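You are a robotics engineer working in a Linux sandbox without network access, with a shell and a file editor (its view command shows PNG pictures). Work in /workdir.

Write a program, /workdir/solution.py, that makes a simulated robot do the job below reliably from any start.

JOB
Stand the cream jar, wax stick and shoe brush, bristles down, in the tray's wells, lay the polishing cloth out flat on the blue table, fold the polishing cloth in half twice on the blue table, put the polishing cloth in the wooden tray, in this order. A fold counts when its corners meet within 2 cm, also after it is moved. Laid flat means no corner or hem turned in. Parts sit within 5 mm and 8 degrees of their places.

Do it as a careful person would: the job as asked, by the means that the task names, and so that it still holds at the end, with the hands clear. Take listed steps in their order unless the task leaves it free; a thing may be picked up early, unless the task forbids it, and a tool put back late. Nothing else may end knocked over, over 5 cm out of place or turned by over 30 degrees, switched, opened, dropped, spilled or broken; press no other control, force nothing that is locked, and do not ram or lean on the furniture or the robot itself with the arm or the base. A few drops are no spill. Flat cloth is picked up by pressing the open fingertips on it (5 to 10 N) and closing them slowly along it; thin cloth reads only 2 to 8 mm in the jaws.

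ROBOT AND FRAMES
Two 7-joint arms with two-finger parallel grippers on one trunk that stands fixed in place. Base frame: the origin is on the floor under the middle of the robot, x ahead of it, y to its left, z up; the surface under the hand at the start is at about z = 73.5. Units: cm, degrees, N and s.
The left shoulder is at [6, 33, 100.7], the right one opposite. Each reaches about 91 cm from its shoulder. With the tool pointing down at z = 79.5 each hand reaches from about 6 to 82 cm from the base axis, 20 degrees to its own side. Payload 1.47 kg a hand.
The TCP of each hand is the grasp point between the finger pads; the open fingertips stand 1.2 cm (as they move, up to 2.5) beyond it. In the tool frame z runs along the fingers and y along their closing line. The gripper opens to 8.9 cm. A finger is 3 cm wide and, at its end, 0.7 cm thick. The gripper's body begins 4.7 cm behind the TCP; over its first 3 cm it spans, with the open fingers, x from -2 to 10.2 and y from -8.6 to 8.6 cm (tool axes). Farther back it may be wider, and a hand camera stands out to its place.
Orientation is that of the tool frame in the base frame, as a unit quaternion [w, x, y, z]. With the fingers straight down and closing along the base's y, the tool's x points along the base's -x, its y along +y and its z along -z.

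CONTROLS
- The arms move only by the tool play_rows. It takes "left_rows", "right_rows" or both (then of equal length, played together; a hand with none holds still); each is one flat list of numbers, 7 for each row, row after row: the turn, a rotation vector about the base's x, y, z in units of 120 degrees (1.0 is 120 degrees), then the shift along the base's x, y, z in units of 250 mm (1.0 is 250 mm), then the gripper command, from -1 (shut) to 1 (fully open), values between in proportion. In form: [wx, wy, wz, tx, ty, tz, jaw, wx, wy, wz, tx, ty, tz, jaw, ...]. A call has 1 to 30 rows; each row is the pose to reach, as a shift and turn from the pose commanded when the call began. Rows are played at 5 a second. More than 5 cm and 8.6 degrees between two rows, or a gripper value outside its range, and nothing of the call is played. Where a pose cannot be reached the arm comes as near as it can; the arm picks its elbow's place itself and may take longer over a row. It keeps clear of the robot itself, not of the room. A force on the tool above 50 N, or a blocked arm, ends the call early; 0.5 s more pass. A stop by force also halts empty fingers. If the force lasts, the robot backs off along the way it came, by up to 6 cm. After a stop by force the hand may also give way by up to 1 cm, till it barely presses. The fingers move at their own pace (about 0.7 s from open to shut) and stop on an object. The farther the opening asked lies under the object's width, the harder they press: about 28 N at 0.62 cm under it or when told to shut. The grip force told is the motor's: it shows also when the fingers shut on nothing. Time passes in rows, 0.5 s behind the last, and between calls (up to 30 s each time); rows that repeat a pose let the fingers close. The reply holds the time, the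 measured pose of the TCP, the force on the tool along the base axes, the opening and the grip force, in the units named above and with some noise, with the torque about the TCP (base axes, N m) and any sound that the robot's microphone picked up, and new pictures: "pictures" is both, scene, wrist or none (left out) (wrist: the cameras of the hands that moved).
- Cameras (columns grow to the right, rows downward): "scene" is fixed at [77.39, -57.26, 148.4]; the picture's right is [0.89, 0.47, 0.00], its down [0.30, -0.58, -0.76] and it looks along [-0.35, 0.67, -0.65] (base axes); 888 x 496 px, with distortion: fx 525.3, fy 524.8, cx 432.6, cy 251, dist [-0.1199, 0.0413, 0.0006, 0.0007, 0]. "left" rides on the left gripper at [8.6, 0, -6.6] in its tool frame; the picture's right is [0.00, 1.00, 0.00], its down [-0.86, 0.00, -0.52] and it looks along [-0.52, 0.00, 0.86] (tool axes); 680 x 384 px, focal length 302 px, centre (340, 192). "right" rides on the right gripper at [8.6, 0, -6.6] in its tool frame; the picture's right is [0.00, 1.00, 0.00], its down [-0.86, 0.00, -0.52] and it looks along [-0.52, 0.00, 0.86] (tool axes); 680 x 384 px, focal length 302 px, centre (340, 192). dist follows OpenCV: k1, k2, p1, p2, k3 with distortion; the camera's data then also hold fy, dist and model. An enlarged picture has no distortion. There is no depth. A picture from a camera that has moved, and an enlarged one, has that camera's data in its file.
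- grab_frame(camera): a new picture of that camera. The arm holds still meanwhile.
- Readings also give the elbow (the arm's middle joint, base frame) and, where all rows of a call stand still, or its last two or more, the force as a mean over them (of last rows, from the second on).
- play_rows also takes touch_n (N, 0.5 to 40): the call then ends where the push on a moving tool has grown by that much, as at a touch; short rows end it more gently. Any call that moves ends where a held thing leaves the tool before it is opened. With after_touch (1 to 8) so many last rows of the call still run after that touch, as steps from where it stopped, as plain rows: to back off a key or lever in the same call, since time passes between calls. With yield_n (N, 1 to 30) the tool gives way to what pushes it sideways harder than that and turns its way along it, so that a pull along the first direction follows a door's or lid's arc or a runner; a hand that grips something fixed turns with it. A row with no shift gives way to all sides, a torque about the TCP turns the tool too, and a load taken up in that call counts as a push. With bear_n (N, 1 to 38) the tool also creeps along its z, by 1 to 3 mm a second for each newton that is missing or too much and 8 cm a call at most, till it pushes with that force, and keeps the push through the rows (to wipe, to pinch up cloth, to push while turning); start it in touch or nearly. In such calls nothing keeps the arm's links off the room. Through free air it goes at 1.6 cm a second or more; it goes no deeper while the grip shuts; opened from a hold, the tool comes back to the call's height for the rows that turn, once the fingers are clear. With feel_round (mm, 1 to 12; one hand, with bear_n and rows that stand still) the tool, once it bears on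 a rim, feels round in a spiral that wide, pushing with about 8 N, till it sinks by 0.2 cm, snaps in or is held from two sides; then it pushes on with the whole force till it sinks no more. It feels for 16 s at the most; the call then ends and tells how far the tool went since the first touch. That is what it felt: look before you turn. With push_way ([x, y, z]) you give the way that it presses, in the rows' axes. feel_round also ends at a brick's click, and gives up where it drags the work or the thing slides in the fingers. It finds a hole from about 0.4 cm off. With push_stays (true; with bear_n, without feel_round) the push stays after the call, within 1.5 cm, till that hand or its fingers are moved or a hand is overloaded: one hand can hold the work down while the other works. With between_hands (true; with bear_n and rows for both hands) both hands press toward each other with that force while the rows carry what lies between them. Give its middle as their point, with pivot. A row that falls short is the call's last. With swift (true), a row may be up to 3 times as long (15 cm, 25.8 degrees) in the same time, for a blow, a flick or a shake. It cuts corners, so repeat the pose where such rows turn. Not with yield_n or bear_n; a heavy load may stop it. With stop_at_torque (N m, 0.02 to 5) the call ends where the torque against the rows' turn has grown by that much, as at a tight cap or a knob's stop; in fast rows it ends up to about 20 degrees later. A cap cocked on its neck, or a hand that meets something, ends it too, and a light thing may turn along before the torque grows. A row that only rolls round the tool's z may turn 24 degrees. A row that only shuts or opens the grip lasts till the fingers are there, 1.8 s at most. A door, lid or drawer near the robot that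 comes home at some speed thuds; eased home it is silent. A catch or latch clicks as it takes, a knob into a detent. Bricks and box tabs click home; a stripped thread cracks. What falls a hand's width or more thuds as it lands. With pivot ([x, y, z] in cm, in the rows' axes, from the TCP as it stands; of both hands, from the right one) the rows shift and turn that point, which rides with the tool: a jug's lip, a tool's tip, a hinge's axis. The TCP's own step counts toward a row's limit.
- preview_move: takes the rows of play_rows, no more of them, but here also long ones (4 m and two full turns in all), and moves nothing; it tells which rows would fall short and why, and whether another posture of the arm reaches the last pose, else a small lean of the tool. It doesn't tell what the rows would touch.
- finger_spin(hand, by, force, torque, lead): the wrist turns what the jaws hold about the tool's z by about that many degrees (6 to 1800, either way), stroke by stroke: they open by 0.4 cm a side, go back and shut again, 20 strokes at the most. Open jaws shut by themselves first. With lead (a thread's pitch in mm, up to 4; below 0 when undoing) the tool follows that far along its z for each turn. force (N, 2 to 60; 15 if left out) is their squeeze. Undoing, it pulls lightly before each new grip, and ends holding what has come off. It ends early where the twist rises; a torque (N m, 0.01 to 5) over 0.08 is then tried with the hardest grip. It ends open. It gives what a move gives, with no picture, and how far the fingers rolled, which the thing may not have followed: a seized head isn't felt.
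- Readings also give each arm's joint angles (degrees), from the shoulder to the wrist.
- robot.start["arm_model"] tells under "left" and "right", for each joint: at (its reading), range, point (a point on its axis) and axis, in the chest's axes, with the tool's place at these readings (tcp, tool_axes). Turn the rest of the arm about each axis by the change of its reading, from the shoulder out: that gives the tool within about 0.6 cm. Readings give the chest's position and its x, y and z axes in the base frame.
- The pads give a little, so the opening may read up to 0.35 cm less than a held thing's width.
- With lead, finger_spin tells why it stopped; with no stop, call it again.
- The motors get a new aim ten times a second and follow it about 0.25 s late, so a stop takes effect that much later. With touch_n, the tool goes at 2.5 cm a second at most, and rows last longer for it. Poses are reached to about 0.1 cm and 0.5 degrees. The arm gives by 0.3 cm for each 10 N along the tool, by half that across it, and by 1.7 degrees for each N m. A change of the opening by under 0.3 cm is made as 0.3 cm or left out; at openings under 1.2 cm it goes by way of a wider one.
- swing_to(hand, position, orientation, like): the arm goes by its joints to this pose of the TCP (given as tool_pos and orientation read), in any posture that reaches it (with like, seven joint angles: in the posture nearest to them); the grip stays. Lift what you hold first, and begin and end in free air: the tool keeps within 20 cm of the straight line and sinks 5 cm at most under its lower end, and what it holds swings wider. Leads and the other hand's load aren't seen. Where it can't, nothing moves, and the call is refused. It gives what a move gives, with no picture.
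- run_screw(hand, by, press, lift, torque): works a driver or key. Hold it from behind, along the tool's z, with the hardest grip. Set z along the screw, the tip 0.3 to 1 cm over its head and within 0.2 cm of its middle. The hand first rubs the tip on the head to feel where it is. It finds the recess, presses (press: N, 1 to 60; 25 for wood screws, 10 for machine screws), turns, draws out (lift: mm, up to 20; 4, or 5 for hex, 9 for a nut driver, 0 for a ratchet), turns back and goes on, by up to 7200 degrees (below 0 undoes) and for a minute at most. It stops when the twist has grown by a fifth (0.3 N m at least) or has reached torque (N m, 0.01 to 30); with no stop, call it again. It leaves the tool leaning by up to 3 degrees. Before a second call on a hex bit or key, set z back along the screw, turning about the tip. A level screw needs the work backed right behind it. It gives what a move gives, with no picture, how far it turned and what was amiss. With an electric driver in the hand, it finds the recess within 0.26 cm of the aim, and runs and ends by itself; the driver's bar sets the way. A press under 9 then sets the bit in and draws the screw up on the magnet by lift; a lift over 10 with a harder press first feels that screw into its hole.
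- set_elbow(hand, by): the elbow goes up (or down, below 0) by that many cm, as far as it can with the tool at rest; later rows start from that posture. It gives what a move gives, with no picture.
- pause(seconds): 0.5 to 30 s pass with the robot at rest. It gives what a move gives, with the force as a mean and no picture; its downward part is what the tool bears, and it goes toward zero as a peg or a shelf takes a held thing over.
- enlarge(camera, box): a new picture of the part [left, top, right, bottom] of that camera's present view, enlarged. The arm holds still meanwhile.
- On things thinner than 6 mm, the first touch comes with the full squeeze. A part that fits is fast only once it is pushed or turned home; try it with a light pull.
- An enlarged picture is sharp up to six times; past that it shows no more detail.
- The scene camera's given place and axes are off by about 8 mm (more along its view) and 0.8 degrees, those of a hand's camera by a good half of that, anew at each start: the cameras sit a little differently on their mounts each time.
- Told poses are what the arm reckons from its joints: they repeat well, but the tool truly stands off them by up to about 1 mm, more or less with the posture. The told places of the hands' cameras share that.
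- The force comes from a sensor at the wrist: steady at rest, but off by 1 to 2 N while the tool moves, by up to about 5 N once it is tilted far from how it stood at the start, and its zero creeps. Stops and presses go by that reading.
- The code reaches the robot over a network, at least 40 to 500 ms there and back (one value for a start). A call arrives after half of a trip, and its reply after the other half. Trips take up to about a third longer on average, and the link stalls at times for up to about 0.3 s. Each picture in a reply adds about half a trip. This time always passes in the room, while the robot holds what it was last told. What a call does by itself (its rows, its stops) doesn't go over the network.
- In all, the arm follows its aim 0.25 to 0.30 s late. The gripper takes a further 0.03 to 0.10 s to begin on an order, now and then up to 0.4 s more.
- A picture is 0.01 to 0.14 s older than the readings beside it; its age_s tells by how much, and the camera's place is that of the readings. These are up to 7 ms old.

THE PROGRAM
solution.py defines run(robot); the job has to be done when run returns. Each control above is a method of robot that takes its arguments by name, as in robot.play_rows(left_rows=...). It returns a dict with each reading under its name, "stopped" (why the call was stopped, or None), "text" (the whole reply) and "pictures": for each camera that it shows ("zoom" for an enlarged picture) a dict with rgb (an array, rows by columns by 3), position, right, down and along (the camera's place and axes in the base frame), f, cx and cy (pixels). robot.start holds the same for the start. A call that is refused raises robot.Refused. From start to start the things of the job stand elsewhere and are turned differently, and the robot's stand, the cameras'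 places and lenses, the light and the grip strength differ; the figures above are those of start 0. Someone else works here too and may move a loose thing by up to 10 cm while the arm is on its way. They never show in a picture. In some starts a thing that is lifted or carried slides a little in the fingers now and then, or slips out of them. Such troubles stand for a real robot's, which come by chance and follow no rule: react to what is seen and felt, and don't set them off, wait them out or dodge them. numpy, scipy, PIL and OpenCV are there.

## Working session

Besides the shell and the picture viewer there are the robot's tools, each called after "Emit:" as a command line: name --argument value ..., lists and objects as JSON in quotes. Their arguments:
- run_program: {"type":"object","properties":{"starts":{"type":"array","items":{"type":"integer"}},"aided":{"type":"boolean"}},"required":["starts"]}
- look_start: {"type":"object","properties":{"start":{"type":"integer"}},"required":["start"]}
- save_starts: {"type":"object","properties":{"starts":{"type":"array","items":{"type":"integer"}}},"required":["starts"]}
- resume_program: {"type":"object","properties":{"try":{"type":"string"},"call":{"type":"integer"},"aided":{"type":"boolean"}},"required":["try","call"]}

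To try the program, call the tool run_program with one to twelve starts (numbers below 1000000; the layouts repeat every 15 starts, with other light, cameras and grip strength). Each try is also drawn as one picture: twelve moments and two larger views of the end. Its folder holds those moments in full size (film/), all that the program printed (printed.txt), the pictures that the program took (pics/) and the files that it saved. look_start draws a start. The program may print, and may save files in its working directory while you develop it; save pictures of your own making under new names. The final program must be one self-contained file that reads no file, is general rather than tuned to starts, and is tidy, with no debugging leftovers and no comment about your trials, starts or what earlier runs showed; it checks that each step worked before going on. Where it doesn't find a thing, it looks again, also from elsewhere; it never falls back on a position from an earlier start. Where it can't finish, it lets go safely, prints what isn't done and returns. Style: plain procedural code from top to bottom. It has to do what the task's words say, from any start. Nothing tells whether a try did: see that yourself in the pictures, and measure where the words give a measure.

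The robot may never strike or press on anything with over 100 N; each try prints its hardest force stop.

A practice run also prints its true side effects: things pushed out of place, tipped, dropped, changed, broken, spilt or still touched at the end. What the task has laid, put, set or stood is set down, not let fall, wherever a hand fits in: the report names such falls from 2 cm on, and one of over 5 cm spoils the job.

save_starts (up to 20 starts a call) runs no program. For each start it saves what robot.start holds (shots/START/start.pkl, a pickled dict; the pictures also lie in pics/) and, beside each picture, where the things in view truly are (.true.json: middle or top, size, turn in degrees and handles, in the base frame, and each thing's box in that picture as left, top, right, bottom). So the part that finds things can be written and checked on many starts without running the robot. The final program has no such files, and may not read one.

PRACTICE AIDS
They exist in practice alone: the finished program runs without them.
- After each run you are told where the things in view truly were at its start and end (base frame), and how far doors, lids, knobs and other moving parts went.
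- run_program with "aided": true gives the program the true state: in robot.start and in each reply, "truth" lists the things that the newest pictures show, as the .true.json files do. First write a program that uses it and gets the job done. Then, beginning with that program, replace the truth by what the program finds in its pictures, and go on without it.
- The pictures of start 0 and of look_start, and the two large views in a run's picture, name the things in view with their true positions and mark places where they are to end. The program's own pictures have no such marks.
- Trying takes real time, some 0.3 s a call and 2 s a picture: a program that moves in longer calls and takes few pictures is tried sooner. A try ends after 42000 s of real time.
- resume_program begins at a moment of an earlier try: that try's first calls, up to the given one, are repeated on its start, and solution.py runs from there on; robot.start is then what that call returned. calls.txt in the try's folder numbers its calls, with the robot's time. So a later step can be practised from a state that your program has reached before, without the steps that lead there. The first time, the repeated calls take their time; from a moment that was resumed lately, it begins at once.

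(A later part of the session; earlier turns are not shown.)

```bash
cd /workdir && cat src/a_core.py src/b_vision.py
```

```text
"""Stand the jar, wax stick and brush in the tray; spread, fold and stow the cloth.

Lengths are in cm and angles in degrees, in the robot's base frame.  A hand pose is
(position, heading of the tool's x axis, lean), where the lean is a horizontal vector
that tells which way and by how many degrees the fingers point off the vertical.
"""
from itertools import product

import cv2
import numpy as np
from scipy import ndimage
from scipy.optimize import least_squares
from scipy.spatial.transform import Rotation
import time, pickle  #DBG
np.set_printoptions(precision=2, suppress=True, linewidth=200)  #DBG

HANDS = ("left", "right")
OTHER = {"left": "right", "right": "left"}
SIDE = {"left": 1.0, "right": -1.0}
SHOULDER = {"left": np.array([6.0, 33.0, 100.7]), "right": np.array([6.0, -33.0, 100.7])}
ARM_LENGTH, WRIST_BACK, WRIST_ASIDE = 64.9, 24.7, 7.6
FULL_OPEN = 8.89
CAMERA_IN_TOOL = np.array([8.6, 0.0, -6.6])
CAMERA_PITCH = 31.0
UP = np.array([0.0, 0.0, 1.0])

TRAY_SIZE, TRAY_HEIGHT, TRAY_FLOOR = (27.0, 20.0), 2.6, 0.6
BAY_MIDDLE, BAY_SIZE = np.array([-3.5, 0.0]), 18.8
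WELLS = {"cream jar": np.array([9.75, -3.05]), "wax stick": np.array([9.75, -7.8]),
         "shoe brush": np.array([9.75, 4.75])}
CLOTH_SIZE = 30.0

S = {}
LOG = [None]  #DBG
def note(*a):  #DBG
    if LOG[0] is None: LOG[0] = open('log.txt', 'w'); LOG.append(time.time())  #DBG
    print('[%.0f/%.0f #%d]' % (S.get('now', {}).get('t', 0), time.time() - LOG[1], S.get('calls', 0)), *[round(float(x), 2) if isinstance(x, (float, np.floating)) else x for x in a], file=LOG[0], flush=True)  #DBG
def tr(name, key=None):  #DBG
    for t in S.get('truth', []):  #DBG
        if t['name'] == name and (key is None or key in t): return t if key is None else t[key]  #DBG


# ---------------------------------------------------------------- geometry

def unit(v):
    v = np.asarray(v, float)
    return v / np.maximum(np.linalg.norm(v, axis=-1, keepdims=True), 1e-9)


def length(v):
    return np.linalg.norm(v, axis=-1)


def way(angle):
    return np.array([np.cos(np.radians(angle)), np.sin(np.radians(angle))])


def angle_of(v):
    return float(np.degrees(np.arctan2(v[1], v[0])))


def nearest_turn(angle, to, period=360.0):
    return angle + period * round((to - angle) / period)


def at_height(xy, height):
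    """The point at this height over the table."""
    return np.array([xy[0], xy[1], S["z"] + height])


def about(axis, angle):
    return Rotation.from_rotvec(np.radians(angle) * np.asarray(axis, float)).as_matrix()


def rectangle(middle, size):
    return np.asarray(middle) + np.array([[-1, -1], [1, -1], [1, 1], [-1, 1]]) * np.asarray(size) / 2


def circle(middle, radius, count=24):
    return np.asarray(middle) + radius * way(np.arange(count) * 360 / count).T


def lathe(*rings):
    return np.vstack([np.c_[circle((0, 0), radius, 20), np.full(20, z)] for radius, z in rings])


def tool_axes(heading, lean):
    leaning = Rotation.from_rotvec(np.radians([lean[1], -lean[0], 0.0])).as_matrix()
    return leaning @ about(UP, heading) @ np.diag([1.0, -1.0, -1.0])


def heading_and_lean(axes, near):
    z = axes[:, 2]
    lean = unit(z[:2]) * np.degrees(np.arctan2(length(z[:2]), -z[2]))
    x = Rotation.from_rotvec(np.radians([-lean[1], lean[0], 0.0])).apply(axes[:, 0])
    return nearest_turn(angle_of(x), near), lean


def pose(position, heading, lean=(0.0, 0.0)):
    return np.array(position, float), float(heading), np.array(lean, float)


def shifted(hand_pose, by):
    return pose(hand_pose[0] + by, hand_pose[1], hand_pose[2])


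def tip_length(opening):
    """How far the fingertips stand beyond the TCP."""
    return float(np.interp(opening, [0, 1.5, 3, 5, 7, 8.9], [2.45, 2.5, 2.47, 2.3, 1.87, 1.25]))


def outward(hand, point):
    return angle_of(np.asarray(point)[:2] - SHOULDER[hand][:2])


def spare_reach(hand, hand_pose):
    """How much arm length is left at this pose; below zero it is out of reach."""
    position, heading, lean = hand_pose
    if abs(heading - outward(hand, position)) > 158:
        return -99.0
    z = tool_axes(heading, lean)[:, 2]
    arm = position - WRIST_BACK * z - SHOULDER[hand]
    along = arm @ z
    return ARM_LENGTH - np.hypot(along, length(arm - along * z) - WRIST_ASIDE)


def reaching(hand, position, heading, lean=(0.0, 0.0), spare=1.0):
    """This pose, with the fingers leaning outward as far as is needed to reach it."""
    for extra in range(0, 60, 2):
        candidate = pose(position, heading, np.array(lean) + extra * way(outward(hand, position)))
        if spare_reach(hand, candidate) >= spare:
            break
    return candidate


# ---------------------------------------------------------------- room for the hand

def finger_points(width):
    tip = tip_length(width)
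    return np.array([[x, side * (width / 2 + y), tip - back] for side in (-1, 1) for x in (-1.5, 0, 1.5)
                     for back, thick in ((0, 0.7), (1.5, 1.1), (3, 1.5), (5, 2.2)) for y in (0, thick)])


def body_points(width):
    knuckles = [[x, y * (width / 2 + 4.2), -4.7] for x in (-2, 2) for y in (-1, -0.6, 0, 0.6, 1)]
    camera = [[x, y, z] for x in (6, 8, 10.2) for y in (-4.7, -2.3, 0, 2.3, 4.7) for z in (-4.7, -8)]
    return np.vstack([knuckles, camera, lathe((5.6, -8.0), (5.6, -15.0), (5.6, -25.0))[::2]])


def in_base(points, hand_pose):
    return hand_pose[0] + points @ tool_axes(*hand_pose[1:]).T


def intrusions(points):
    """How deep each point is in the space kept for things behind, left of and right of the table."""
    x, y, height = points[:, 0], points[:, 1], points[:, 2] - S["z"]
    (_, right), (far, left) = S["table"]
    return np.array([np.minimum(x - far, 2.0 * (height - 18.5)),
                     np.minimum(y - left - 5.5, 8.0 + 1.5 * np.maximum(x - far + 26.0, 0.0) - height),
                     np.minimum(right - 4.0 - y, 14.0 - height)])


def kept_clear(hand_pose, width):
    """This pose, pushed back toward the table as far as the hand intrudes on the surroundings."""
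    if S["table"] is None:
        return hand_pose
    behind, left, right = np.maximum(intrusions(in_base(body_points(width), hand_pose)).max(1), 0.0)
    return shifted(hand_pose, [-behind, right - left, 0.0])


# ---------------------------------------------------------------- motion

def tcp(hand):
    return np.array(S["now"][hand + "_tool_pos"], float)


def axes_now(hand):
    w, x, y, z = S["now"][hand + "_orientation"]
    return Rotation.from_quat([x, y, z, w]).as_matrix()


def pose_now(hand):
    roll = SIDE[hand] * S["now"][hand + "_joint angles"][6]
    return pose(tcp(hand), *heading_and_lean(axes_now(hand), outward(hand, tcp(hand)) + roll))


def opening(hand):
    return float(S["now"][hand + "_grip_width"])


def force(hand):
    return np.array(S["now"][hand + "_ft_force"], float)


def jaw_command(width):
    return float(np.clip(2 * width / FULL_OPEN - 1, -1, 1))


def play(rows, **options):
    """Play rows for one or both hands; tells whether the call was stopped early."""
    flat = {hand + "_rows": [float(v) for row in own for v in row] for hand, own in rows.items()}
    S["now"] = S["robot"].play_rows(pictures="none", **flat, **options)
    S['calls'] = S.get('calls', 0) + 1; S['truth'] = S['now'].get('truth', [])  #DBG
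    for l in S['now']['text'].split('\n'):  #DBG
        if not l.startswith(('t:', 'left_', 'right_', 'chest')) and 'joints allow' not in l and 'as much as was asked' not in l and 'stops so far' not in l: note('   !!', l[:230])  #DBG
    return bool(S["now"]["stopped"])


def spaced(paths, step):
    """The hands' paths with poses put in between, in step with each other and near enough to be rows."""
    track = {hand: [pose_now(hand)] for hand in paths}
    for leg in zip(*paths.values()):
        starts = [own[-1] for own in track.values()]
        count = max(max(length(b[0] - a[0]) / step, np.hypot(b[1] - a[1], length(b[2] - a[2])) / 7.8)
                    for a, b in zip(starts, leg))
        count = max(1, int(np.ceil(count - 1e-6)))
        for own, a, b in zip(track.values(), starts, leg):
            own += [tuple(u + (v - u) * (i + 1) / count for u, v in zip(a, b)) for i in range(count)]
    return track


def move(paths, step=4.0, widths=None, settle=1, **options):
    """Take each hand through its list of poses, in step; tells whether it was stopped."""
    S["width"].update(widths or {})
    track = spaced({hand: [kept_clear(own, S["width"][hand]) for own in poses[1:]]
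                    for hand, poses in spaced(paths, step).items()}, min(step + 0.5, 4.9))
    for hand in paths:
        track[hand] += [track[hand][-1]] * settle
    for first in range(0, len(track[hand]) - 1, 30):
        rows = {}
        for hand, own in track.items():
            origin, back = own[first][0], tool_axes(*own[first][1:]).T
            rows[hand] = [[*Rotation.from_matrix(tool_axes(h, lean) @ back).as_rotvec(degrees=True) / 120,
                           *(p - origin) / 25, jaw_command(S["width"][hand])]
                          for p, h, lean in own[first + 1:first + 31]]
        if play(rows, **options):
            return True
    return False


def go(hand, *poses, width=None, **options):
    return move({hand: list(poses)}, widths=None if width is None else {hand: width}, **options)


def set_jaws(widths, rows=1, wait=2, **options):
    """Open or shut the fingers over so many rows, with the hands at rest."""
    ramp = {hand: np.linspace(opening(hand), width, rows + 1)[1:] for hand, width in widths.items()}
    S["width"].update(widths)
    return play({hand: [[0] * 6 + [jaw_command(w)] for w in [*own, *[own[-1]] * wait]]
                 for hand, own in ramp.items()}, **options)


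def touch_down(hand, depth, push=3.0, step=0.3):
    """Lower the hand by at most this depth; tells whether it met something."""
    return go(hand, shifted(pose_now(hand), -depth * UP), step=step, settle=0, touch_n=push)


def parked(hand):
    return pose([36.0, SIDE[hand] * 42.0, S["z"] + 32.0], SIDE[hand] * 10.0)


def raised(hand, height):
    """The present pose, lifted to at least this height over the table."""
    position, heading, lean = pose_now(hand)
    return reaching(hand, at_height(position, max(height, position[2] - S["z"])), heading, lean, spare=0.3)


def park(*hands):
    hands = [hand for hand in hands if length(tcp(hand) - parked(hand)[0]) > 2]
    if hands:
        move({hand: [raised(hand, 18.0), parked(hand)] for hand in hands}, step=4.8, settle=0)


def travel(targets, widths=None, height=14.0):
    """Bring empty hands to these poses, keeping above the things on the table."""
    paths = {}
    for hand, target in targets.items():
        over = reaching(hand, at_height(target[0], max(height, target[0][2] - S["z"])), *target[1:], spare=0.3)
        paths[hand] = [raised(hand, height), over, target]
    return move(paths, step=4.8, widths=widths)


# ---------------------------------------------------------------- cameras

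def take_picture(hand):
    """A picture from a hand's camera, with what is needed to measure in it."""
    reply = S["robot"].grab_frame(camera=hand)
    S['calls'] = S.get('calls', 0) + 1; S['truth'] = reply.get('truth', [])  #DBG
    return prepare(reply["pictures"][hand], hand, opening(hand))


def prepare(raw, hand, width):
    rgb = np.ascontiguousarray(raw["rgb"])
    picture = {"hand": hand, "width": width, "rgb": rgb, "f": raw["f"],
               "centre": np.array([raw["cx"], raw["cy"]]) - 0.5,
               "told_place": np.array(raw["position"], float),
               "told_axes": np.array([raw["right"], raw["down"], raw["along"]], float)}
    picture["log"] = np.log(cv2.GaussianBlur(rgb.astype(np.float32), (0, 0), 0.8) + 12)
    picture["clear"] = ~finger_mask(picture)
    picture['n'] = S.get('calls', 0)  #DBG
    return picture


def camera_of(picture, mount=None):
    """The camera's place and axes, corrected for how it sits on its mount."""
    mount = S["mount"][picture["hand"]] if mount is None else mount
    turn = Rotation.from_rotvec(np.radians(mount[3:])).as_matrix()
    return picture["told_place"] + mount[:3] @ picture["told_axes"], turn @ picture["told_axes"]


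def project(picture, points, mount=None):
    place, axes = camera_of(picture, mount)
    seen = (np.asarray(points) - place) @ axes.T
    return seen[..., :2] / np.maximum(seen[..., 2:], 0.1) * picture["f"] + picture["centre"]


def on_level(picture, pixels, height):
    """Where the rays through these pixels meet the level at this height over the table."""
    place, axes = camera_of(picture)
    flat = (np.asarray(pixels, float) - picture["centre"]) / picture["f"]
    rays = flat @ axes[:2] + axes[2]
    return place + rays * (S["z"] + height - place[2]) / np.minimum(rays[..., 2:], -0.05)


def sample(image, pixels):
    """The image's values at these pixels; zero outside it."""
    grid = np.asarray(pixels, np.float32).reshape(-1, pixels.shape[-2], 2)
    values = cv2.remap(np.asarray(image, np.float32), grid, None, cv2.INTER_LINEAR)
    return values.reshape(pixels.shape[:-1] + image.shape[2:])


def hull_mask(picture, points, grow=0):
    mask = np.zeros(picture["rgb"].shape[:2], np.uint8)
    pixels = np.clip(project(picture, points), -3000, 3000)
    cv2.fillConvexPoly(mask, cv2.convexHull(np.round(pixels).astype(np.int32)), 1)
    return (cv2.dilate(mask, np.ones((2 * grow + 1,) * 2, np.uint8)) if grow else mask) > 0


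def finger_mask(picture):
    """The pixels that the camera's own fingers may cover."""
    right, down, along = picture["told_axes"]
    sin, cos = np.sin(np.radians(CAMERA_PITCH)), np.cos(np.radians(CAMERA_PITCH))
    axes = np.array([-cos * down - sin * along, right, cos * along - sin * down])
    half, tip = picture["width"] / 2, tip_length(picture["width"])
    mask = np.zeros(picture["rgb"].shape[:2], bool)
    for side in (-1, 1):
        finger = np.array([[x, side * (half + y), tip - back] for x in (-1.5, 1.45)
                           for back, thick in ((0.1, 0.6), (1.5, 1.1), (5.0, 1.9), (6.2, 2.6)) for y in (0, thick)])
        mask |= hull_mask(picture, picture["told_place"] + (finger - CAMERA_IN_TOOL) @ axes,
                          grow=4 if S["mount"][picture["hand"]].any() else 16)
    return mask


def view_pose(xy, height, heading=0.0, slant=0.0):
    """The pose whose camera looks at this spot from this height, slanting back by so much."""
    lean = (CAMERA_PITCH - slant) * way(heading)
    place = at_height(np.asarray(xy[:2]) + height * np.tan(np.radians(slant)) * way(heading), height)
    return pose(place - tool_axes(heading, lean) @ CAMERA_IN_TOOL, heading, lean)


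def hues(picture):
    """Per pixel: how much redder than green, and how much greener than blue."""
    log = picture["log"]
    return log[..., 0] - log[..., 1], log[..., 1] - log[..., 2]


def measure_cast(picture):
    """The camera's colour cast, from how the lit blue table looks in it."""
    warm, yellow = hues(picture)
    blue = picture["clear"] & (warm < -0.07) & (yellow < 0.12)
< truncated lines 371-402 >
...eepdims=True)
    slope = np.hypot(grey[..., 0], 1.5 * length(slope - grey))
    middles = (steps[1:] + steps[:-1]) / 2
    peaks = (slope[:, 1:-1] >= slope[:, :-2]) & (slope[:, 1:-1] >= slope[:, 2:])
    best = np.argmax(peaks * slope[:, 1:-1] * np.exp(-0.7 * (middles[1:-1] / reach) ** 2), axis=1) + 1
    before, peak, after = (slope[np.arange(len(best)), best + k] for k in (-1, 0, 1))
    offset = middles[best] + 0.25 * np.clip((after - before) / np.maximum(2 * peak - before - after, 1e-6), -1, 1)
    seen = sample(picture["clear"], lines).min(1) > 0.99
    strength = np.clip((peak - 0.04) / 0.12, 0, 1) * peaks.any(1)
    return pixels + normals * offset[:, None], normals, np.where(seen, strength, -1.0)


# ---------------------------------------------------------------- table and tray

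def outline(corners, spacing):
    """Points along a closed polygon, with its direction at each."""
    points, tangents = [], []
    for a, b in zip(corners, np.roll(corners, -1, 0)):
        count = max(1, int(round(length(b - a) / spacing)))
        points += [a + (b - a) * (i + 0.5) / count for i in range(count)]
        tangents += [unit(b - a)] * count
    return np.array(points), np.array(tangents)


def tray_rims():
    rims = [outline(rectangle((0, 0), TRAY_SIZE), 1.0), outline(rectangle(BAY_MIDDLE, (BAY_SIZE,) * 2), 1.0),
            outline(rectangle(WELLS["shoe brush"], (3.8, 8.9)), 0.5),
            outline(circle(WELLS["cream jar"], 2.37), 1.0), outline(circle(WELLS["wax stick"], 1.27, 16), 1.0)]
    return [np.pad(np.vstack(part), ((0, 0), (0, 1))) for part in zip(*rims)]


def on_tray(points, height=TRAY_HEIGHT, tray=None):
    """Base coordinates of points that are given along the tray's own axes."""
    x, y, turn = S["tray"] if tray is None else tray
    points = np.asarray(points, float)[..., :2]
    return points @ about(UP, turn).T[:2] + [x, y, S["z"] + height]


def map_points(low, high, cell, height):
    xs, ys = np.arange(low[0], high[0], cell), np.arange(low[1], high[1], cell)
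    return np.stack(np.broadcast_arrays(xs[:, None], ys[None], S["z"] + height), -1)


def search_tray(pictures):
    """The tray's rough place and turn: where its rims meet the most edges."""
    cell = 0.25
    grid = map_points((25, -55), (95, 55), cell, TRAY_HEIGHT)
    slopes, seen = 0.0, 0.0
    for picture in pictures:
        pixels = project(picture, grid)
        clear = ndimage.minimum_filter(sample(picture["clear"], pixels), 7) > 0.99
        level = cv2.GaussianBlur(sample(picture["log"][..., 0], pixels), (0, 0), 1.0)
        slope = np.stack(np.gradient(level), -1)
        slopes = slopes + slope / np.hypot(length(slope), 0.04)[..., None] * clear[..., None]
        seen = seen + clear
    slopes = slopes / np.maximum(seen, 1)[..., None]
    points, tangents = tray_rims()
    outside = np.abs(points[:, :2] / TRAY_SIZE).max(1) > 0.499
    best = (-np.inf, None)
    for turn in np.arange(-180, 180, 2.0):
        spin = about(UP, turn)[:2, :2]
        cells = np.round(points[:, :2] @ spin.T / cell).astype(int) + 70
        normals = (tangents[:, [1, 0]] * [1, -1]) @ spin.T * np.where(outside, -1, 1)[:, None]
        kernel = np.zeros((141, 141, 2), np.float32)
        np.add.at(kernel, tuple(cells.T), normals)
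        score = sum(cv2.filter2D(slopes[..., k].astype(np.float32), -1, kernel[..., k],
                                 borderType=cv2.BORDER_CONSTANT) for k in (0, 1))
        if score.max() > best[0]:
            best = (score.max(), [*grid[np.unravel_index(score.argmax(), score.shape)][:2], turn])
    note('search_tray', best[0] / len(points), np.array(best[1]))  #DBG
    return np.array(best[1])


def fit_tray(pictures, tray, calibrate=False, reaches=(6, 4, 2.5, 2)):
    """Refine the tray's place, and the cameras' mounts if asked; also tells the share that fits."""
    points, tangents = tray_rims()
    hands = sorted({picture["hand"] for picture in pictures}) if calibrate else []
    start = np.concatenate([tray, *[S["mount"][hand] for hand in hands]])
    values = start.copy()

    def misfit(trial):
        mounts = {hand: trial[3 + 6 * i:9 + 6 * i] for i, hand in enumerate(hands)}
        rims = on_tray(points, tray=trial[:3])
        errors = [((project(picture, rims, mounts.get(picture["hand"])) - found) * normals).sum(1)
                  * np.maximum(strength, 0) for picture, (found, normals, strength) in zip(pictures, edges)]
        return np.concatenate([*errors, 0.1 * (trial[:3] - start[:3]), trial[3:]])

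    for reach in reaches:
        rims, turned = on_tray(points, tray=values[:3]), tangents @ about(UP, values[2]).T
        edges = [find_edges(picture, rims, turned, reach) for picture in pictures]
        values = least_squares(misfit, values, loss="cauchy", f_scale=reach / 4, max_nfev=12).x
        S["mount"].update({hand: values[3 + 6 * i:9 + 6 * i] for i, hand in enumerate(hands)})
    strength = np.concatenate([edge[2] for edge in edges])
    fits = (np.abs(misfit(values)[:len(strength)]) < 1.0) & (strength > 0.5)
    return values[:3], fits.sum() / max((strength >= 0).sum(), 40)


def measure_table(pictures):
    """The blue table's lowest and highest x and y."""
    grid = map_points((20, -70), (105, 70), 0.4, 0.0)
    blue = np.any([sample(colours(picture)["blue"], project(picture, grid)) > 0.5 for picture in pictures], 0)
    labels, count = ndimage.label(ndimage.binary_opening(blue, iterations=2))
    if not count:
        return None
    spots = grid[labels == np.argmax(np.bincount(labels[labels > 0]))][:, :2]
    return np.percentile(spots, [0.1, 99.9], axis=0) + [[-0.2], [0.2]]


# ---------------------------------------------------------------- finding the three things
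# A thing's frame is (middle of its foot, its axes).

def rounded_block(size, radius, low, high):
    corners = rectangle((0, 0), np.array(size) - 2 * radius)
    return np.vstack([lathe((0.4 * radius, low), (radius, low + 0.6 * radius), (radius, high - radius),
                            (0.75 * radius, high - 0.3 * radius), (0.1 * radius, high))[::2] + [*corner, 0]
                      for corner in corners])


# The convex parts of each thing, from the top down; the colour is that of the part named by "tinted".
THINGS = {
    "cream jar": {"width": 4.4, "span": 4.4, "height": 4.0, "grip": 3.1, "colour": "pale", "tinted": 0,
                  "parts": [lathe((2.25, 3.95)), lathe((2.2, 0.0), (2.25, 3.95))]},
    "wax stick": {"width": 2.2, "span": 2.2, "height": 5.8, "grip": 3.0, "colour": "red", "tinted": 1,
                  "parts": [lathe((0.93, 3.9), (0.93, 5.2), (0.58, 5.8)), lathe((1.1, 0.0), (1.1, 3.9))]},
    "shoe brush": {"width": 3.4, "span": 8.5, "height": 3.5, "grip": 2.8, "colour": "wood", "tinted": 0,
                   "parts": [rounded_block((8.5, 3.43), 0.6, 1.7, 3.5),
                             np.vstack([np.c_[rectangle((0, 0), (7.9, 2.9)), [z] * 4] for z in (0.0, 1.7)])]},
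}


def placed(points, frame):
    return frame[0] + np.asarray(points) @ frame[1].T


def middle_of(name, frame):
    return placed(UP * THINGS[name]["height"] / 2, frame)


def silhouette(picture, points, count=48):
    """Points along the outline of a convex body as this picture shows it, with directions."""
    order = cv2.convexHull(project(picture, points).astype(np.float32), returnPoints=False)[:, 0]
    corners = points[np.append(order, order[0])]
    run = np.append(0, np.cumsum(length(np.diff(project(picture, corners), axis=0))))
    marks = (np.arange(count) + 0.5) * run[-1] / count
    side = np.clip(np.searchsorted(run, marks) - 1, 0, len(order) - 1)
    share = ((marks - run[side]) / np.maximum(run[side + 1] - run[side], 1e-6))[:, None]
    return corners[side] * (1 - share) + corners[side + 1] * share, unit(corners[side + 1] - corners[side])


def appearance(name, picture, frame, hidden=0.0):
    """The thing's visible edges, as points and directions, and the pixels that should have its colour."""
    covered, edges, masks = np.zeros_like(picture["clear"]), [], []
    for part in THINGS[name]["parts"]:
        body = placed(np.maximum(part, [-9, -9, hidden]), frame)
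        points, tangents = silhouette(picture, body)
        edges.append(np.c_[points, tangents][sample(covered, project(picture, points)) < 0.5])
        masks.append(hull_mask(picture, body) & ~covered & picture["clear"])
        covered |= hull_mask(picture, body, grow=1)
    return *np.hsplit(np.vstack(edges), 2), masks[THINGS[name]["tinted"]]


def agreement(name, picture, frame, hidden=0.0):
    """How well the picture shows the thing at this frame, by edges all round it and by colour: 0 to 1."""
    points, tangents, tinted = appearance(name, picture, frame, hidden)
    middle, pixels = middle_of(name, frame), project(picture, points)
    tolerance = max(1.4, 0.08 * picture["f"] / length(middle - picture["told_place"]))
    found, _, strength = find_edges(picture, points, tangents, tolerance + 1)
    fits = (length(found - pixels) < tolerance) & (strength > 0.4)
    sectors = np.floor(np.arctan2(*(pixels - pixels.mean(0)).T) * 4 / np.pi) % 8
    shares = sorted(fits[own].mean() for own in [(sectors == k) & (strength >= 0) for k in range(8)] if own.sum() > 1)
    if len(shares) < 3:
        return 0.0
    coloured = colours(picture)[THINGS[name]["colour"]][tinted].sum() / max(tinted.sum(), 10)
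    return (np.mean(shares) + np.mean(shares[:(len(shares) + 1) // 3])) / 2 * min(1.0, 0.15 + coloured / 0.5)


def fit_thing(name, pictures, frame, shifts, turns=(), slack=0.8, hidden=0.0):
    """Move a thing's frame along and about these axes till its outline fits; also tells how well."""
    shifts, turns = np.reshape(shifts, (-1, 3)), np.reshape(turns, (-1, 3))
    middle = middle_of(name, frame)

    def moved(values):
        turn = Rotation.from_rotvec(values[len(shifts):] @ turns / 4).as_matrix()
        return middle + values[:len(shifts)] @ shifts + turn @ (frame[0] - middle), turn @ frame[1]

    def misfit(values):
        trial = moved(values)
        return np.concatenate([((project(picture, placed(own, trial)) - found) * normals).sum(1)
                               * np.maximum(strength, 0)
                               for picture, own, found, normals, strength in edges] + [0.6 * values])

    values = np.zeros(len(shifts) + len(turns))
    scale = max(picture["f"] / length(middle - picture["told_place"]) for picture in pictures)
    for reach in np.maximum(np.array([1, 0.7, 0.4, 0.2, 0.1]) * slack * scale, 2.0):
        current, edges = moved(values), []
        for picture in pictures:
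            points, tangents, _ = appearance(name, picture, current, hidden)
            edges.append((picture, (points - current[0]) @ current[1], *find_edges(picture, points, tangents, reach)))
        values = least_squares(misfit, values, loss="cauchy", f_scale=reach / 4, max_nfev=6).x
    return moved(values), np.mean([agreement(name, picture, moved(values), hidden) for picture in pictures])


def fit_standing(name, pictures, frame, slacks=(0.3, 0.9), hidden=0.0):
    turns = [UP] if name == "shoe brush" else []
    return max((fit_thing(name, pictures, frame, np.eye(3)[:2], turns, slack, hidden) for slack in slacks),
               key=lambda fit: fit[1])


def over_tray(points, margin=0.0):
    local = (np.asarray(points)[..., :2] - S["tray"][:2]) @ about(UP, S["tray"][2])[:2, :2]
    return (np.abs(local) < np.array(TRAY_SIZE) / 2 + margin).all(-1)


def over_table(points, margin=0.0):
    xy = np.asarray(points)[..., :2]
    return ((xy > S["table"][0] - margin) & (xy < S["table"][1] + margin)).all(-1)


def standing_guesses(name, picture):
    """Frames at which the thing may stand on the table, by its colour and the outline of its top."""
    thing, cell = THINGS[name], 0.2
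    mask = colours(picture)[thing["colour"]]
    if name == "wax stick":
        count, _, stats, middles = cv2.connectedComponentsWithStats(mask.astype(np.uint8))
        spots = [on_level(picture, middles[i], 1.8) for i in range(1, count) if stats[i, 4] >= 8]
        return [(at_height(spot, 0), np.eye(3)) for spot in spots if over_table(spot, np.array([0, 4]))][:6]
    grid = map_points(S["table"][0] - 10, S["table"][1] + 10, cell, thing["height"] - 0.2)
    pixels = project(picture, grid)
    level = cv2.GaussianBlur(sample(picture["log"], pixels), (0, 0), 0.8)
    down, across = np.gradient(level, axis=(0, 1))
    tensor = np.stack([(down * down).sum(-1), (down * across).sum(-1), (across * across).sum(-1)], -1)
    tensor = (tensor / (tensor[..., :1] + tensor[..., 2:] + 0.006)).astype(np.float32)
    inside = sample(mask, pixels)
    top = circle((0, 0), 2.2, 40) if name == "cream jar" else rectangle((0, 0), (8.4, 3.3))
    scores, turns = [], np.arange(0, 180, 6.0 if name == "shoe brush" else 180.0)
    for turn in turns:
        corners = top @ about(UP, turn)[:2, :2].T
        points, tangents = outline(corners, 0.3)
        rim, body = np.zeros((51, 51, 3), np.float32), np.zeros((51, 51), np.float32)
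        np.add.at(rim, tuple(np.round(points / cell).astype(int).T + 25),
                  np.c_[tangents[:, 1] ** 2, -2 * tangents[:, 0] * tangents[:, 1], tangents[:, 0] ** 2])
        cv2.fillConvexPoly(body, np.round(0.8 * corners[:, ::-1] / cell).astype(np.int32) + 25, 1.0)
        edge = sum(cv2.filter2D(tensor[..., k], -1, rim[..., k]) for k in range(3)) / len(points)
        scores.append(edge * cv2.filter2D(inside, -1, body / body.sum()))
    score = np.max(scores, 0) * (over_table(grid, np.array([-1, 5])) & ~over_tray(grid))
    peaks = np.argwhere((score == ndimage.maximum_filter(score, 15)) & (score > 0.2))
    peaks = sorted(map(tuple, peaks), key=lambda peak: -score[peak])[:3]
    return [(at_height(grid[peak], 0), about(UP, turns[np.argmax([s[peak] for s in scores])])) for peak in peaks]


def in_view(picture, point, margin=15):
    pixel = project(picture, point)
    size = np.array(picture["clear"].shape[::-1])
    return bool((pixel > margin).all() and (pixel < size - margin).all()
                and picture["clear"][int(pixel[1]), int(pixel[0])])


def search_thing(name, pictures, least=0.33):
    """The frame of the thing where these pictures show it best, or None."""
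    found = []
    for picture in pictures:
        for guess in standing_guesses(name, picture):
            frame, quality = fit_standing(name, [picture], guess)
            others = [other for other in pictures if other is not picture and in_view(other, middle_of(name, frame))]
            if others and quality > 0.3:
                quality = 0.6 * quality + 0.4 * fit_standing(name, others, frame, [0.5])[1]
            misses = sum(length(spot - frame[0]) < 2.0 for spot in S["misses"])
            found += [(frame, quality - 0.1 * ~over_table(frame[0]) - 0.15 * misses)] if quality > least else []
    note('search', name, *[(f[0][:2], round(float(q), 2)) for f, q in found])  #DBG
    return max(found, key=lambda fit: fit[1], default=[None])[0]
```

```bash
cd /workdir && sed -n 85,128p src/b_vision.py; cat src/c_items.py
```

```text
def measure_cast(picture):
    """The camera's colour cast, from how the lit blue table looks in it."""
    warm, yellow = hues(picture)
    blue = picture["clear"] & (warm < -0.07) & (yellow < 0.12)
    if blue.sum() < 3000:
        return np.zeros(2)
    lit = blue & (picture["log"][..., 2] >= np.percentile(picture["log"][..., 2][blue], 60))
    return (np.array([np.median(warm[lit]), np.median(yellow[lit])]) - [-0.23, -0.12]) * [0.4, 0.9]


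def colours(picture):
    """Masks of the blue table, the yellow cloth, red, wood and pale things."""
    if "blue" not in picture:
        cast = S["cast"][picture["hand"]]
        warm, yellow = (hue - part for hue, part in zip(hues(picture), cast))
        clear = picture["clear"]
        picture["blue"] = clear & (warm < -0.035) & (yellow < 0.25)
        picture["red"] = clear & (warm > 0.12) & (warm - yellow > 0.2)
        picture["cloth"] = clear & (yellow > 0.45 + 0.45 * np.maximum(warm, 0))
        picture["not blue"] = clear & (yellow > 0.24)
        rest = clear & ~picture["blue"] & ~picture["cloth"] & ~picture["red"]
        picture["pale"] = rest & (warm < 0.13) & (yellow < 0.36) & (picture["log"][..., 1] > 4.2)
        picture["wood"] = rest & (warm > 0.04) & (yellow > 0.14)
    return picture


def find_edges(picture, points, tangents, reach):
    """Look across a model's edge for the picture's edge: its pixels, normals and strength."""
    pixels = project(picture, points)
    along = unit(project(picture, points + 0.05 * tangents) - pixels)
    normals = along[:, ::-1] * [1, -1]
    steps = np.arange(-reach - 1.0, reach + 1.01, 0.5)
    lines = pixels[:, None] + normals[:, None] * steps[:, None]
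    profile = sum(sample(picture["log"], lines + k * along[:, None]) for k in (-1.5, 0, 1.5)) / 3
    slope = np.diff(np.exp(profile / 2), axis=1)
    grey = slope.mean(2, keepdims=True)
    slope = np.hypot(grey[..., 0], 1.5 * length(slope - grey))
    middles = (steps[1:] + steps[:-1]) / 2
    peaks = (slope[:, 1:-1] >= slope[:, :-2]) & (slope[:, 1:-1] >= slope[:, 2:])
    best = np.argmax(peaks * slope[:, 1:-1] * np.exp(-0.7 * (middles[1:-1] / reach) ** 2), axis=1) + 1
    before, peak, after = (slope[np.arange(len(best)), best + k] for k in (-1, 0, 1))
    offset = middles[best] + 0.25 * np.clip((after - before) / np.maximum(2 * peak - before - after, 1e-6), -1, 1)


# ---------------------------------------------------------------- getting to know the place

def look_down():
    """Pictures of the whole table from above, one from each hand."""
    move({hand: [raised(hand, 18.0), view_pose((62.0, SIDE[hand] * 20.0), 42.0)] for hand in HANDS},
         step=4.8, widths=dict.fromkeys(HANDS, FULL_OPEN), settle=2)
    return [take_picture(hand) for hand in HANDS]


def free_spot(pictures, near, radius):
    """The spot closest to this one with so much bare blue table all round it, or None."""
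    grid = map_points(*S["table"], 0.5, 0.0)
    blue = np.any([sample(colours(picture)["blue"], project(picture, grid)) > 0.5 for picture in pictures], 0)
    room = 0.5 * ndimage.distance_transform_edt(np.pad(ndimage.median_filter(blue, 3), 1))[1:-1, 1:-1]
    spots = grid[room >= radius][:, :2]
    return spots[np.argmin(length(spots - near))] if len(spots) else None


def feel_table(spot):
    """Measure the table's height by touching it."""
    travel({"right": pose(at_height(spot, 6.0), 0.0)})
    if touch_down("right", 8.0):
        S["now"] = S["robot"].pause(seconds=0.5)
        S["z"] = tcp("right")[2] - tip_length(FULL_OPEN) - 0.03 * max(force("right")[2], 0.0)
    note('table z', S["z"], force("right"))  #DBG


def survey():
    """Find the table and the tray, and see how the cameras sit on the hands."""
    move({hand: [raised(hand, 30.0), pose(at_height((46.0, SIDE[hand] * 25.0), 33.0), 0.0)] for hand in HANDS},
         step=4.8, settle=0)
    pictures = look_down()
    S["cast"] = {picture["hand"]: measure_cast(picture) for picture in pictures}
    S["table"] = measure_table(pictures)
    if S["table"] is None:
        return False
    spot = free_spot(pictures, (45.0, -20.0), 7.0)
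    if spot is not None:
        feel_table(spot)
    S["tray"] = search_tray(pictures)
    for hand, views in (("left", [((2, -2), 18.5, -90, 10), ((1, -2), 11.0, 0, 15)]),
                        ("right", [((2, -10), 20.0, 90, 31), ((-2, -7), 11.5, 40, 20)])):
        park(OTHER[hand])
        for offset, height, heading, pitch in views:
            travel({hand: reaching(hand, at_height(S["tray"][:2] + offset, height), heading, pitch * way(heading))})
            pictures.append(take_picture(hand))
    S["tray"], quality = fit_tray(pictures, S["tray"], calibrate=True, reaches=(12, 8, 5, 3, 2, 2))
    S["table"] = measure_table(pictures[:2])
    note('survey', S["tray"], quality, S["mount"], S["table"].ravel(), S["cast"])  #DBG
    return quality > 0.3


def refresh_tray(pictures):
    """Check that the tray is where it was, else find it anew; tells whether it is seen."""
    tray, quality = fit_tray(pictures, S["tray"])
    note('tray', tray, quality)  #DBG
    if quality < 0.45:
        tray, quality = fit_tray(pictures, search_tray(pictures), reaches=(10, 6, 4, 2.5, 2))
        note('tray anew', tray, quality)  #DBG
    if quality >= 0.45:
        S["tray"] = tray
    return quality >= 0.45


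# ---------------------------------------------------------------- room among the things

def gap_to(name, frame, points):
    """The distance of each point from a thing; below zero inside it."""
    thing = THINGS[name]
    local = np.abs((points - middle_of(name, frame)) @ frame[1])
    if name == "shoe brush":
        beyond = local - np.array([thing["span"], thing["width"], thing["height"]]) / 2
    else:
        beyond = np.c_[length(local[:, :2]) - thing["width"] / 2, local[:, 2] - thing["height"] / 2]
    return length(np.maximum(beyond, 0)) + np.minimum(beyond.max(1), 0)


def clearance(points, name):
    """The least room that these points have from the tray, the other things and the surroundings."""
    gaps = [gap_to(other, frame, points) for other, frame in S["frames"].items() if other != name]
    floor = points[:, 2] - S["z"] - TRAY_HEIGHT * over_tray(points, 0.4)
    return min(np.min(gap) for gap in [*gaps, floor + 0.6, -np.max(intrusions(points), 0)])


def in_cloth(points, pictures):
    """Which points lie before the cloth in all pictures that show them, and so may lie in it."""
    inside, seen = points[:, 2] < S["z"] + 9.0, False
    for picture in pictures:
        pixels = project(picture, points)
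        shown = sample(picture["clear"], pixels) > 0.5
        inside = inside & (~shown | (sample(colours(picture)["cloth"], pixels) > 0.3))
        seen = seen | shown
    return inside & seen


# ---------------------------------------------------------------- standing the things in the wells
# A hold is a thing's frame in the axes of the tool that grips it.

def well_frame(name):
    return on_tray(WELLS[name], TRAY_FLOOR), about(UP, S["tray"][2] + 90.0)


def hold_of(frame, hand_pose):
    axes = tool_axes(*hand_pose[1:])
    return (frame[0] - hand_pose[0]) @ axes, axes.T @ frame[1]


def frame_of(hold, hand_pose):
    return in_base(hold[0], hand_pose), tool_axes(*hand_pose[1:]) @ hold[1]


def pose_for(hand, hold, frame, turn=0.0):
    """The hand's pose that brings what it holds to this frame, turned about the vertical."""
    axes = about(UP, turn) @ frame[1] @ hold[1].T
    return pose(frame[0] - axes @ hold[0], *heading_and_lean(axes, outward(hand, frame[0])))


def squared(name, hold):
    """The hold once the closing fingers have turned and centred the thing between them."""
    axes = hold[1]
    up = unit(axes[:, 2] * [1, 0, 1])
    long = np.cross([0, 1, 0], up)
    long = long * np.sign(long @ axes[:, 0]) if name == "shoe brush" else long
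    axes = np.c_[long, np.cross(up, long), up]
    grip = placed(UP * THINGS[name]["grip"], hold) * [1, 0, 1]
    return grip - up * THINGS[name]["grip"], axes


def grasp_pose(name, frame, heading, pitch, roll):
    """The pose at which the fingertips grip the thing, high enough to stay above the tray's rim."""
    lean = pitch * way(heading) + roll * way(heading + 90)
    axes, grip = tool_axes(heading, lean), placed(UP * THINGS[name]["grip"], frame)
    lowest = 2.25 if frame[1][2, 2] > 0.7 else 0.3
    depth = (grip[2] - S["z"] - lowest - 1.5 * abs(axes[2, 0])) / -axes[2, 2]
    return pose(grip + (depth - tip_length(THINGS[name]["width"])) * axes[:, 2], heading, lean)


def strain(hand, hand_pose):
    """A cost for poses near the end of the arm's reach or of the wrist's roll."""
    spare = min(spare_reach(hand, hand_pose), spare_reach(hand, shifted(hand_pose, 5 * UP)))
    if spare < 0.4:
        return np.inf
    return max(0.0, 2.5 - spare) + max(0.0, abs(hand_pose[1] - outward(hand, hand_pose[0])) - 100) / 25


def best_turn(hand, name, hold, goal):
    """The turn of the thing at its goal that suits the hand best, with its cost."""
    width = THINGS[name]["width"] + 1.4
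    points = np.vstack([finger_points(width), body_points(width)])
    options = []
    for turn in range(0, 360, 180 if name == "shoe brush" else 30):
        hand_pose = pose_for(hand, hold, goal, turn)
        room = clearance(in_base(points, hand_pose), name)
        options.append((strain(hand, hand_pose) + (np.inf if room < 0.3 else 6 * max(0.0, 0.8 - room))
                        + 0.5 * abs(way(hand_pose[1] - S["tray"][2])[0]), turn))
    return min(options)


def plan_grasp(name, frame, pictures):
    """The best hand, grasp and opening for the thing, and a spot to set it down first if need be; or None."""
    upright, best, placing = frame[1][2, 2] > 0.7, (np.inf, None), {}
    along = angle_of(frame[1][:, 0 if upright else 2])
    spot = free_spot(pictures, S["tray"][:2] + [0.0, -20.0], 7.0)
    for hand in HANDS:
        for heading in along + np.arange(0, 360, 15 if upright and name != "shoe brush" else 180):
            heading = nearest_turn(heading, outward(hand, frame[0]))
            for pitch, roll in product(range(-30, 31, 10) if upright else (-55, -45, 45, 55), range(-20, 21, 4)):
                hand_pose = grasp_pose(name, frame, heading, pitch, roll)
                cost = strain(hand, hand_pose) + (pitch / 18) ** 2 + abs(roll) / 2
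                if cost >= best[0]:
                    continue
                if (hand, pitch) not in placing:
                    hold = squared(name, hold_of(frame, hand_pose))
                    placing[hand, pitch] = best_turn(hand, name, hold, well_frame(name))[0] if upright else np.inf
                direct = abs(roll) <= 4 and placing[hand, pitch] < 8
                cost += placing[hand, pitch] if direct else np.inf if spot is None else 8
                for extra in (2.4, 1.4):
                    width = THINGS[name]["width"] + extra
                    fingers, body = (np.vstack([in_base(points, shifted(hand_pose, lift * UP)) for lift in lifts])
                                     for points, lifts in ((finger_points(width), (0, 2)), (body_points(width), (0,))))
                    room = min(clearance(fingers, name), clearance(body, name) - 0.3)
                    pushed = np.max(intrusions(body + 8 * UP))
                    total = (cost + 2.4 - extra + (np.inf if room < 0.2 else 4 * max(0.0, 0.8 - room))
                             + 0.5 * max(pushed, 0.0)
                             + 30 * in_cloth(fingers, pictures).mean() + 10 * in_cloth(body, pictures).mean())
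                    if total < best[0]:
                        best = (total, (hand, (heading, pitch, roll), width, None if direct else spot))
    note('plan', name, best)  #DBG
    return best[1]


def look_closely(hand, name, frame):
    """The thing's frame as the hand's camera now sees it, or None; also the picture."""
    picture = take_picture(hand)
    seen, quality = fit_standing(name, [picture], frame)
    note('close', name, seen[0], angle_of(seen[1][:, 0]), quality, tr(name, 'centre'), tr(name, 'yaw'))  #DBG
    if quality < 0.38:
        S["misses"].append(frame[0])
        seen = search_thing(name, [picture], least=0.6)
    return seen, picture


def pick_up(name, frame, pictures):
    """Grip the thing; gives the hand, its hold and where to set it down first, or None."""
    thing = THINGS[name]
    for _ in range(3):
        plan = plan_grasp(name, frame, pictures)
        if plan is None:
            return None
        hand, (heading, pitch, roll), width, spot = plan
        park(OTHER[hand])
        planned = frame
        for height in (thing["height"] + 4.0, thing["height"] - 1.0):
            if name == "shoe brush":
                heading = nearest_turn(angle_of(frame[1][:, 0]), heading, 180.0)
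            hover = shifted(grasp_pose(name, frame, heading, pitch, roll), height * UP)
            if height > thing["height"]:
                travel({hand: reaching(hand, *hover, spare=0.3)}, {hand: width})
            else:
                go(hand, hover, step=2.0, settle=2)
            frame, picture = look_closely(hand, name, frame)
            if frame is None:
                return None
            if length(frame[0] - planned[0]) > 1.5:
                pictures = [*pictures, picture]
                break
        else:
            break
    else:
        return None
    if name == "shoe brush":
        heading = nearest_turn(angle_of(frame[1][:, 0]), heading, 180.0)
    grasp = grasp_pose(name, frame, heading, pitch, roll)
    if go(hand, shifted(grasp, (thing["height"] - 1.5) * UP), grasp, step=0.5, touch_n=6.0) \
            and tcp(hand)[2] > grasp[0][2] + 0.5:
        return None
    set_jaws({hand: thing["width"] - 1.0}, rows=5, wait=3)
    note('gripped', opening(hand), S["now"][hand + "_grip_force"], force(hand))  #DBG
    if not holds(hand, name):
        set_jaws({hand: width})
        return None
    gripped = frame if abs(roll) > 4 else frame_of(squared(name, hold_of(frame, pose_now(hand))), pose_now(hand))
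    seen, quality = fit_thing(name, [take_picture(hand)], gripped, np.append(way(heading), 0.0), slack=0.4)
    note('hold', seen[0] - gripped[0], quality, middle_of(name, seen), tr(name, 'centre'), tr(name, 'tilt'))  #DBG
    return hand, hold_of(seen if quality > 0.45 else gripped, pose_now(hand)), spot


def holds(hand, name):
    return -0.5 < opening(hand) - THINGS[name]["width"] < 0.35


def see_hold(hand, name, hold):
    """How the thing sits in the fingers now; also the picture, with the thing masked out."""
    picture = take_picture(hand)
    axes, frame = axes_now(hand), frame_of(hold, pose_now(hand))
    same = fit_thing(name, [picture], frame, axes.T[0], slack=0.15)
    seen, quality = fit_thing(name, [picture], frame, axes.T[[0, 2]], axes.T[1], slack=0.6)
    picture["clear"] &= ~hull_mask(picture, placed(np.vstack(THINGS[name]["parts"]), frame), 10)
    note('see_hold', 'same', same[0][0] - frame[0], same[1], 'free', seen[0] - frame[0], np.degrees(np.arcsin(seen[1][:, 2] @ axes[:, 0] - frame[1][:, 2] @ axes[:, 0])), quality, 'TRUE', np.array(tr(name, 'centre') or [0, 0, 0]) - middle_of(name, frame), tr(name, 'tilt'))  #DBG
    return hold, picture


def carry(hand, name, hold, target, pictures):
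    """Lift the thing over what is in its way and bring the hand to the target; tells whether it came along."""
    start = pose_now(hand)
    foot, end = frame_of(hold, start)[0], frame_of(hold, target)[0]
    ring = circle((0, 0), THINGS[name]["span"] / 2 + 2.5, 12)
    track = (np.linspace(foot[:2], end[:2], 20)[:, None] + ring).reshape(-1, 2)
    for height in np.arange(TRAY_HEIGHT + 1.2, 11.0):
        points = np.c_[track, np.full(len(track), S["z"] + height - 0.8)]
        if clearance(points, name) > 0.3 and not in_cloth(points, pictures).any():
            break
    note('carry at', height)  #DBG
    lifted = reaching(hand, start[0] + (S["z"] + height - foot[2]) * UP, *start[1:], spare=0.3)
    over = reaching(hand, target[0] + max(0.0, S["z"] + height - end[2]) * UP, *target[1:], spare=0.3)
    return not (go(hand, lifted, step=1.5, settle=0) or not holds(hand, name)
                or go(hand, over, target, step=2.5, settle=2) or not holds(hand, name))


def lower_into(hand, target, depth):
    """Lower the thing from this depth over the target, feeling round for the well; tells whether it is in."""
    for offset in [np.zeros(2), *circle((0, 0), 0.2, 6), *circle((0, 0), 0.4, 8)]:
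        aim = shifted(target, np.append(offset, 0.0))
        go(hand, shifted(aim, depth * UP), step=1.0)
        go(hand, shifted(aim, -0.3 * UP), step=0.25, touch_n=3.0)
        note('lower', offset, tcp(hand)[2] - target[0][2], force(hand), S["now"][hand + "_torque"], opening(hand))  #DBG
        if tcp(hand)[2] - target[0][2] < 1.0:
            return True
        go(hand, shifted(pose_now(hand), 0.5 * UP), step=1.0, settle=0)
    return False


def put_in_well(hand, name, hold, pictures):
    """Carry the held thing to its well and stand it there."""
    rim = TRAY_HEIGHT - TRAY_FLOOR
    for _ in range(3):
        cost, turn = best_turn(hand, name, hold, well_frame(name))
        target = pose_for(hand, hold, well_frame(name), turn)
        if not carry(hand, name, hold, shifted(target, (rim + 1.5) * UP), pictures):
            return
        hold, picture = see_hold(hand, name, hold)
        refresh_tray([picture])
        aim = pose_for(hand, hold, well_frame(name), turn)
        if length(aim[0] - target[0]) < 1.5 and lower_into(hand, aim, rim + 0.5):
            return


def put_on_table(hand, name, hold, spot, pictures):
    """Stand the held thing on this spot, from where it can be taken with a better grasp."""
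    goal = (at_height(spot, 0.0), np.eye(3))
    target = pose_for(hand, hold, goal, best_turn(hand, name, hold, goal)[1])
    if carry(hand, name, hold, shifted(target, 2.0 * UP), pictures):
        touch_down(hand, 2.6)


def let_go(hand, width):
    set_jaws({hand: width}, rows=3)
    go(hand, raised(hand, 13.0), step=1.5)


def stands_in_well(name, pictures):
    frame, quality = fit_standing(name, pictures, well_frame(name), [0.4], hidden=2.0)
    note('in well', name, frame[0] - well_frame(name)[0], quality, tr(name, 'centre'), tr(name, 'tilt'))  #DBG
    return quality > 0.3 and length(frame[0] - well_frame(name)[0]) < 0.5


def stand_in_well(name):
    """Find the thing, carry it to its well and check that it stands there."""
    for _ in range(5):
        pictures = look_down()
        refresh_tray(pictures)
        for other in THINGS:
            frame = well_frame(other) if other in S["stood"] else search_thing(other, pictures)
            S["frames"].pop(other, None)
            S["frames"].update({} if frame is None else {other: frame})
        if name not in S["frames"]:
            continue
        picked = pick_up(name, S["frames"][name], pictures)
        if picked is None:
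            continue
        hand, hold, spot = picked
        if spot is None:
            put_in_well(hand, name, hold, pictures)
        else:
            put_on_table(hand, name, hold, spot, pictures)
        let_go(hand, THINGS[name]["width"] + 1.4)
        if spot is None and stands_in_well(name, [take_picture(hand)]):
            S["stood"].append(name)
            return True
    return False
```

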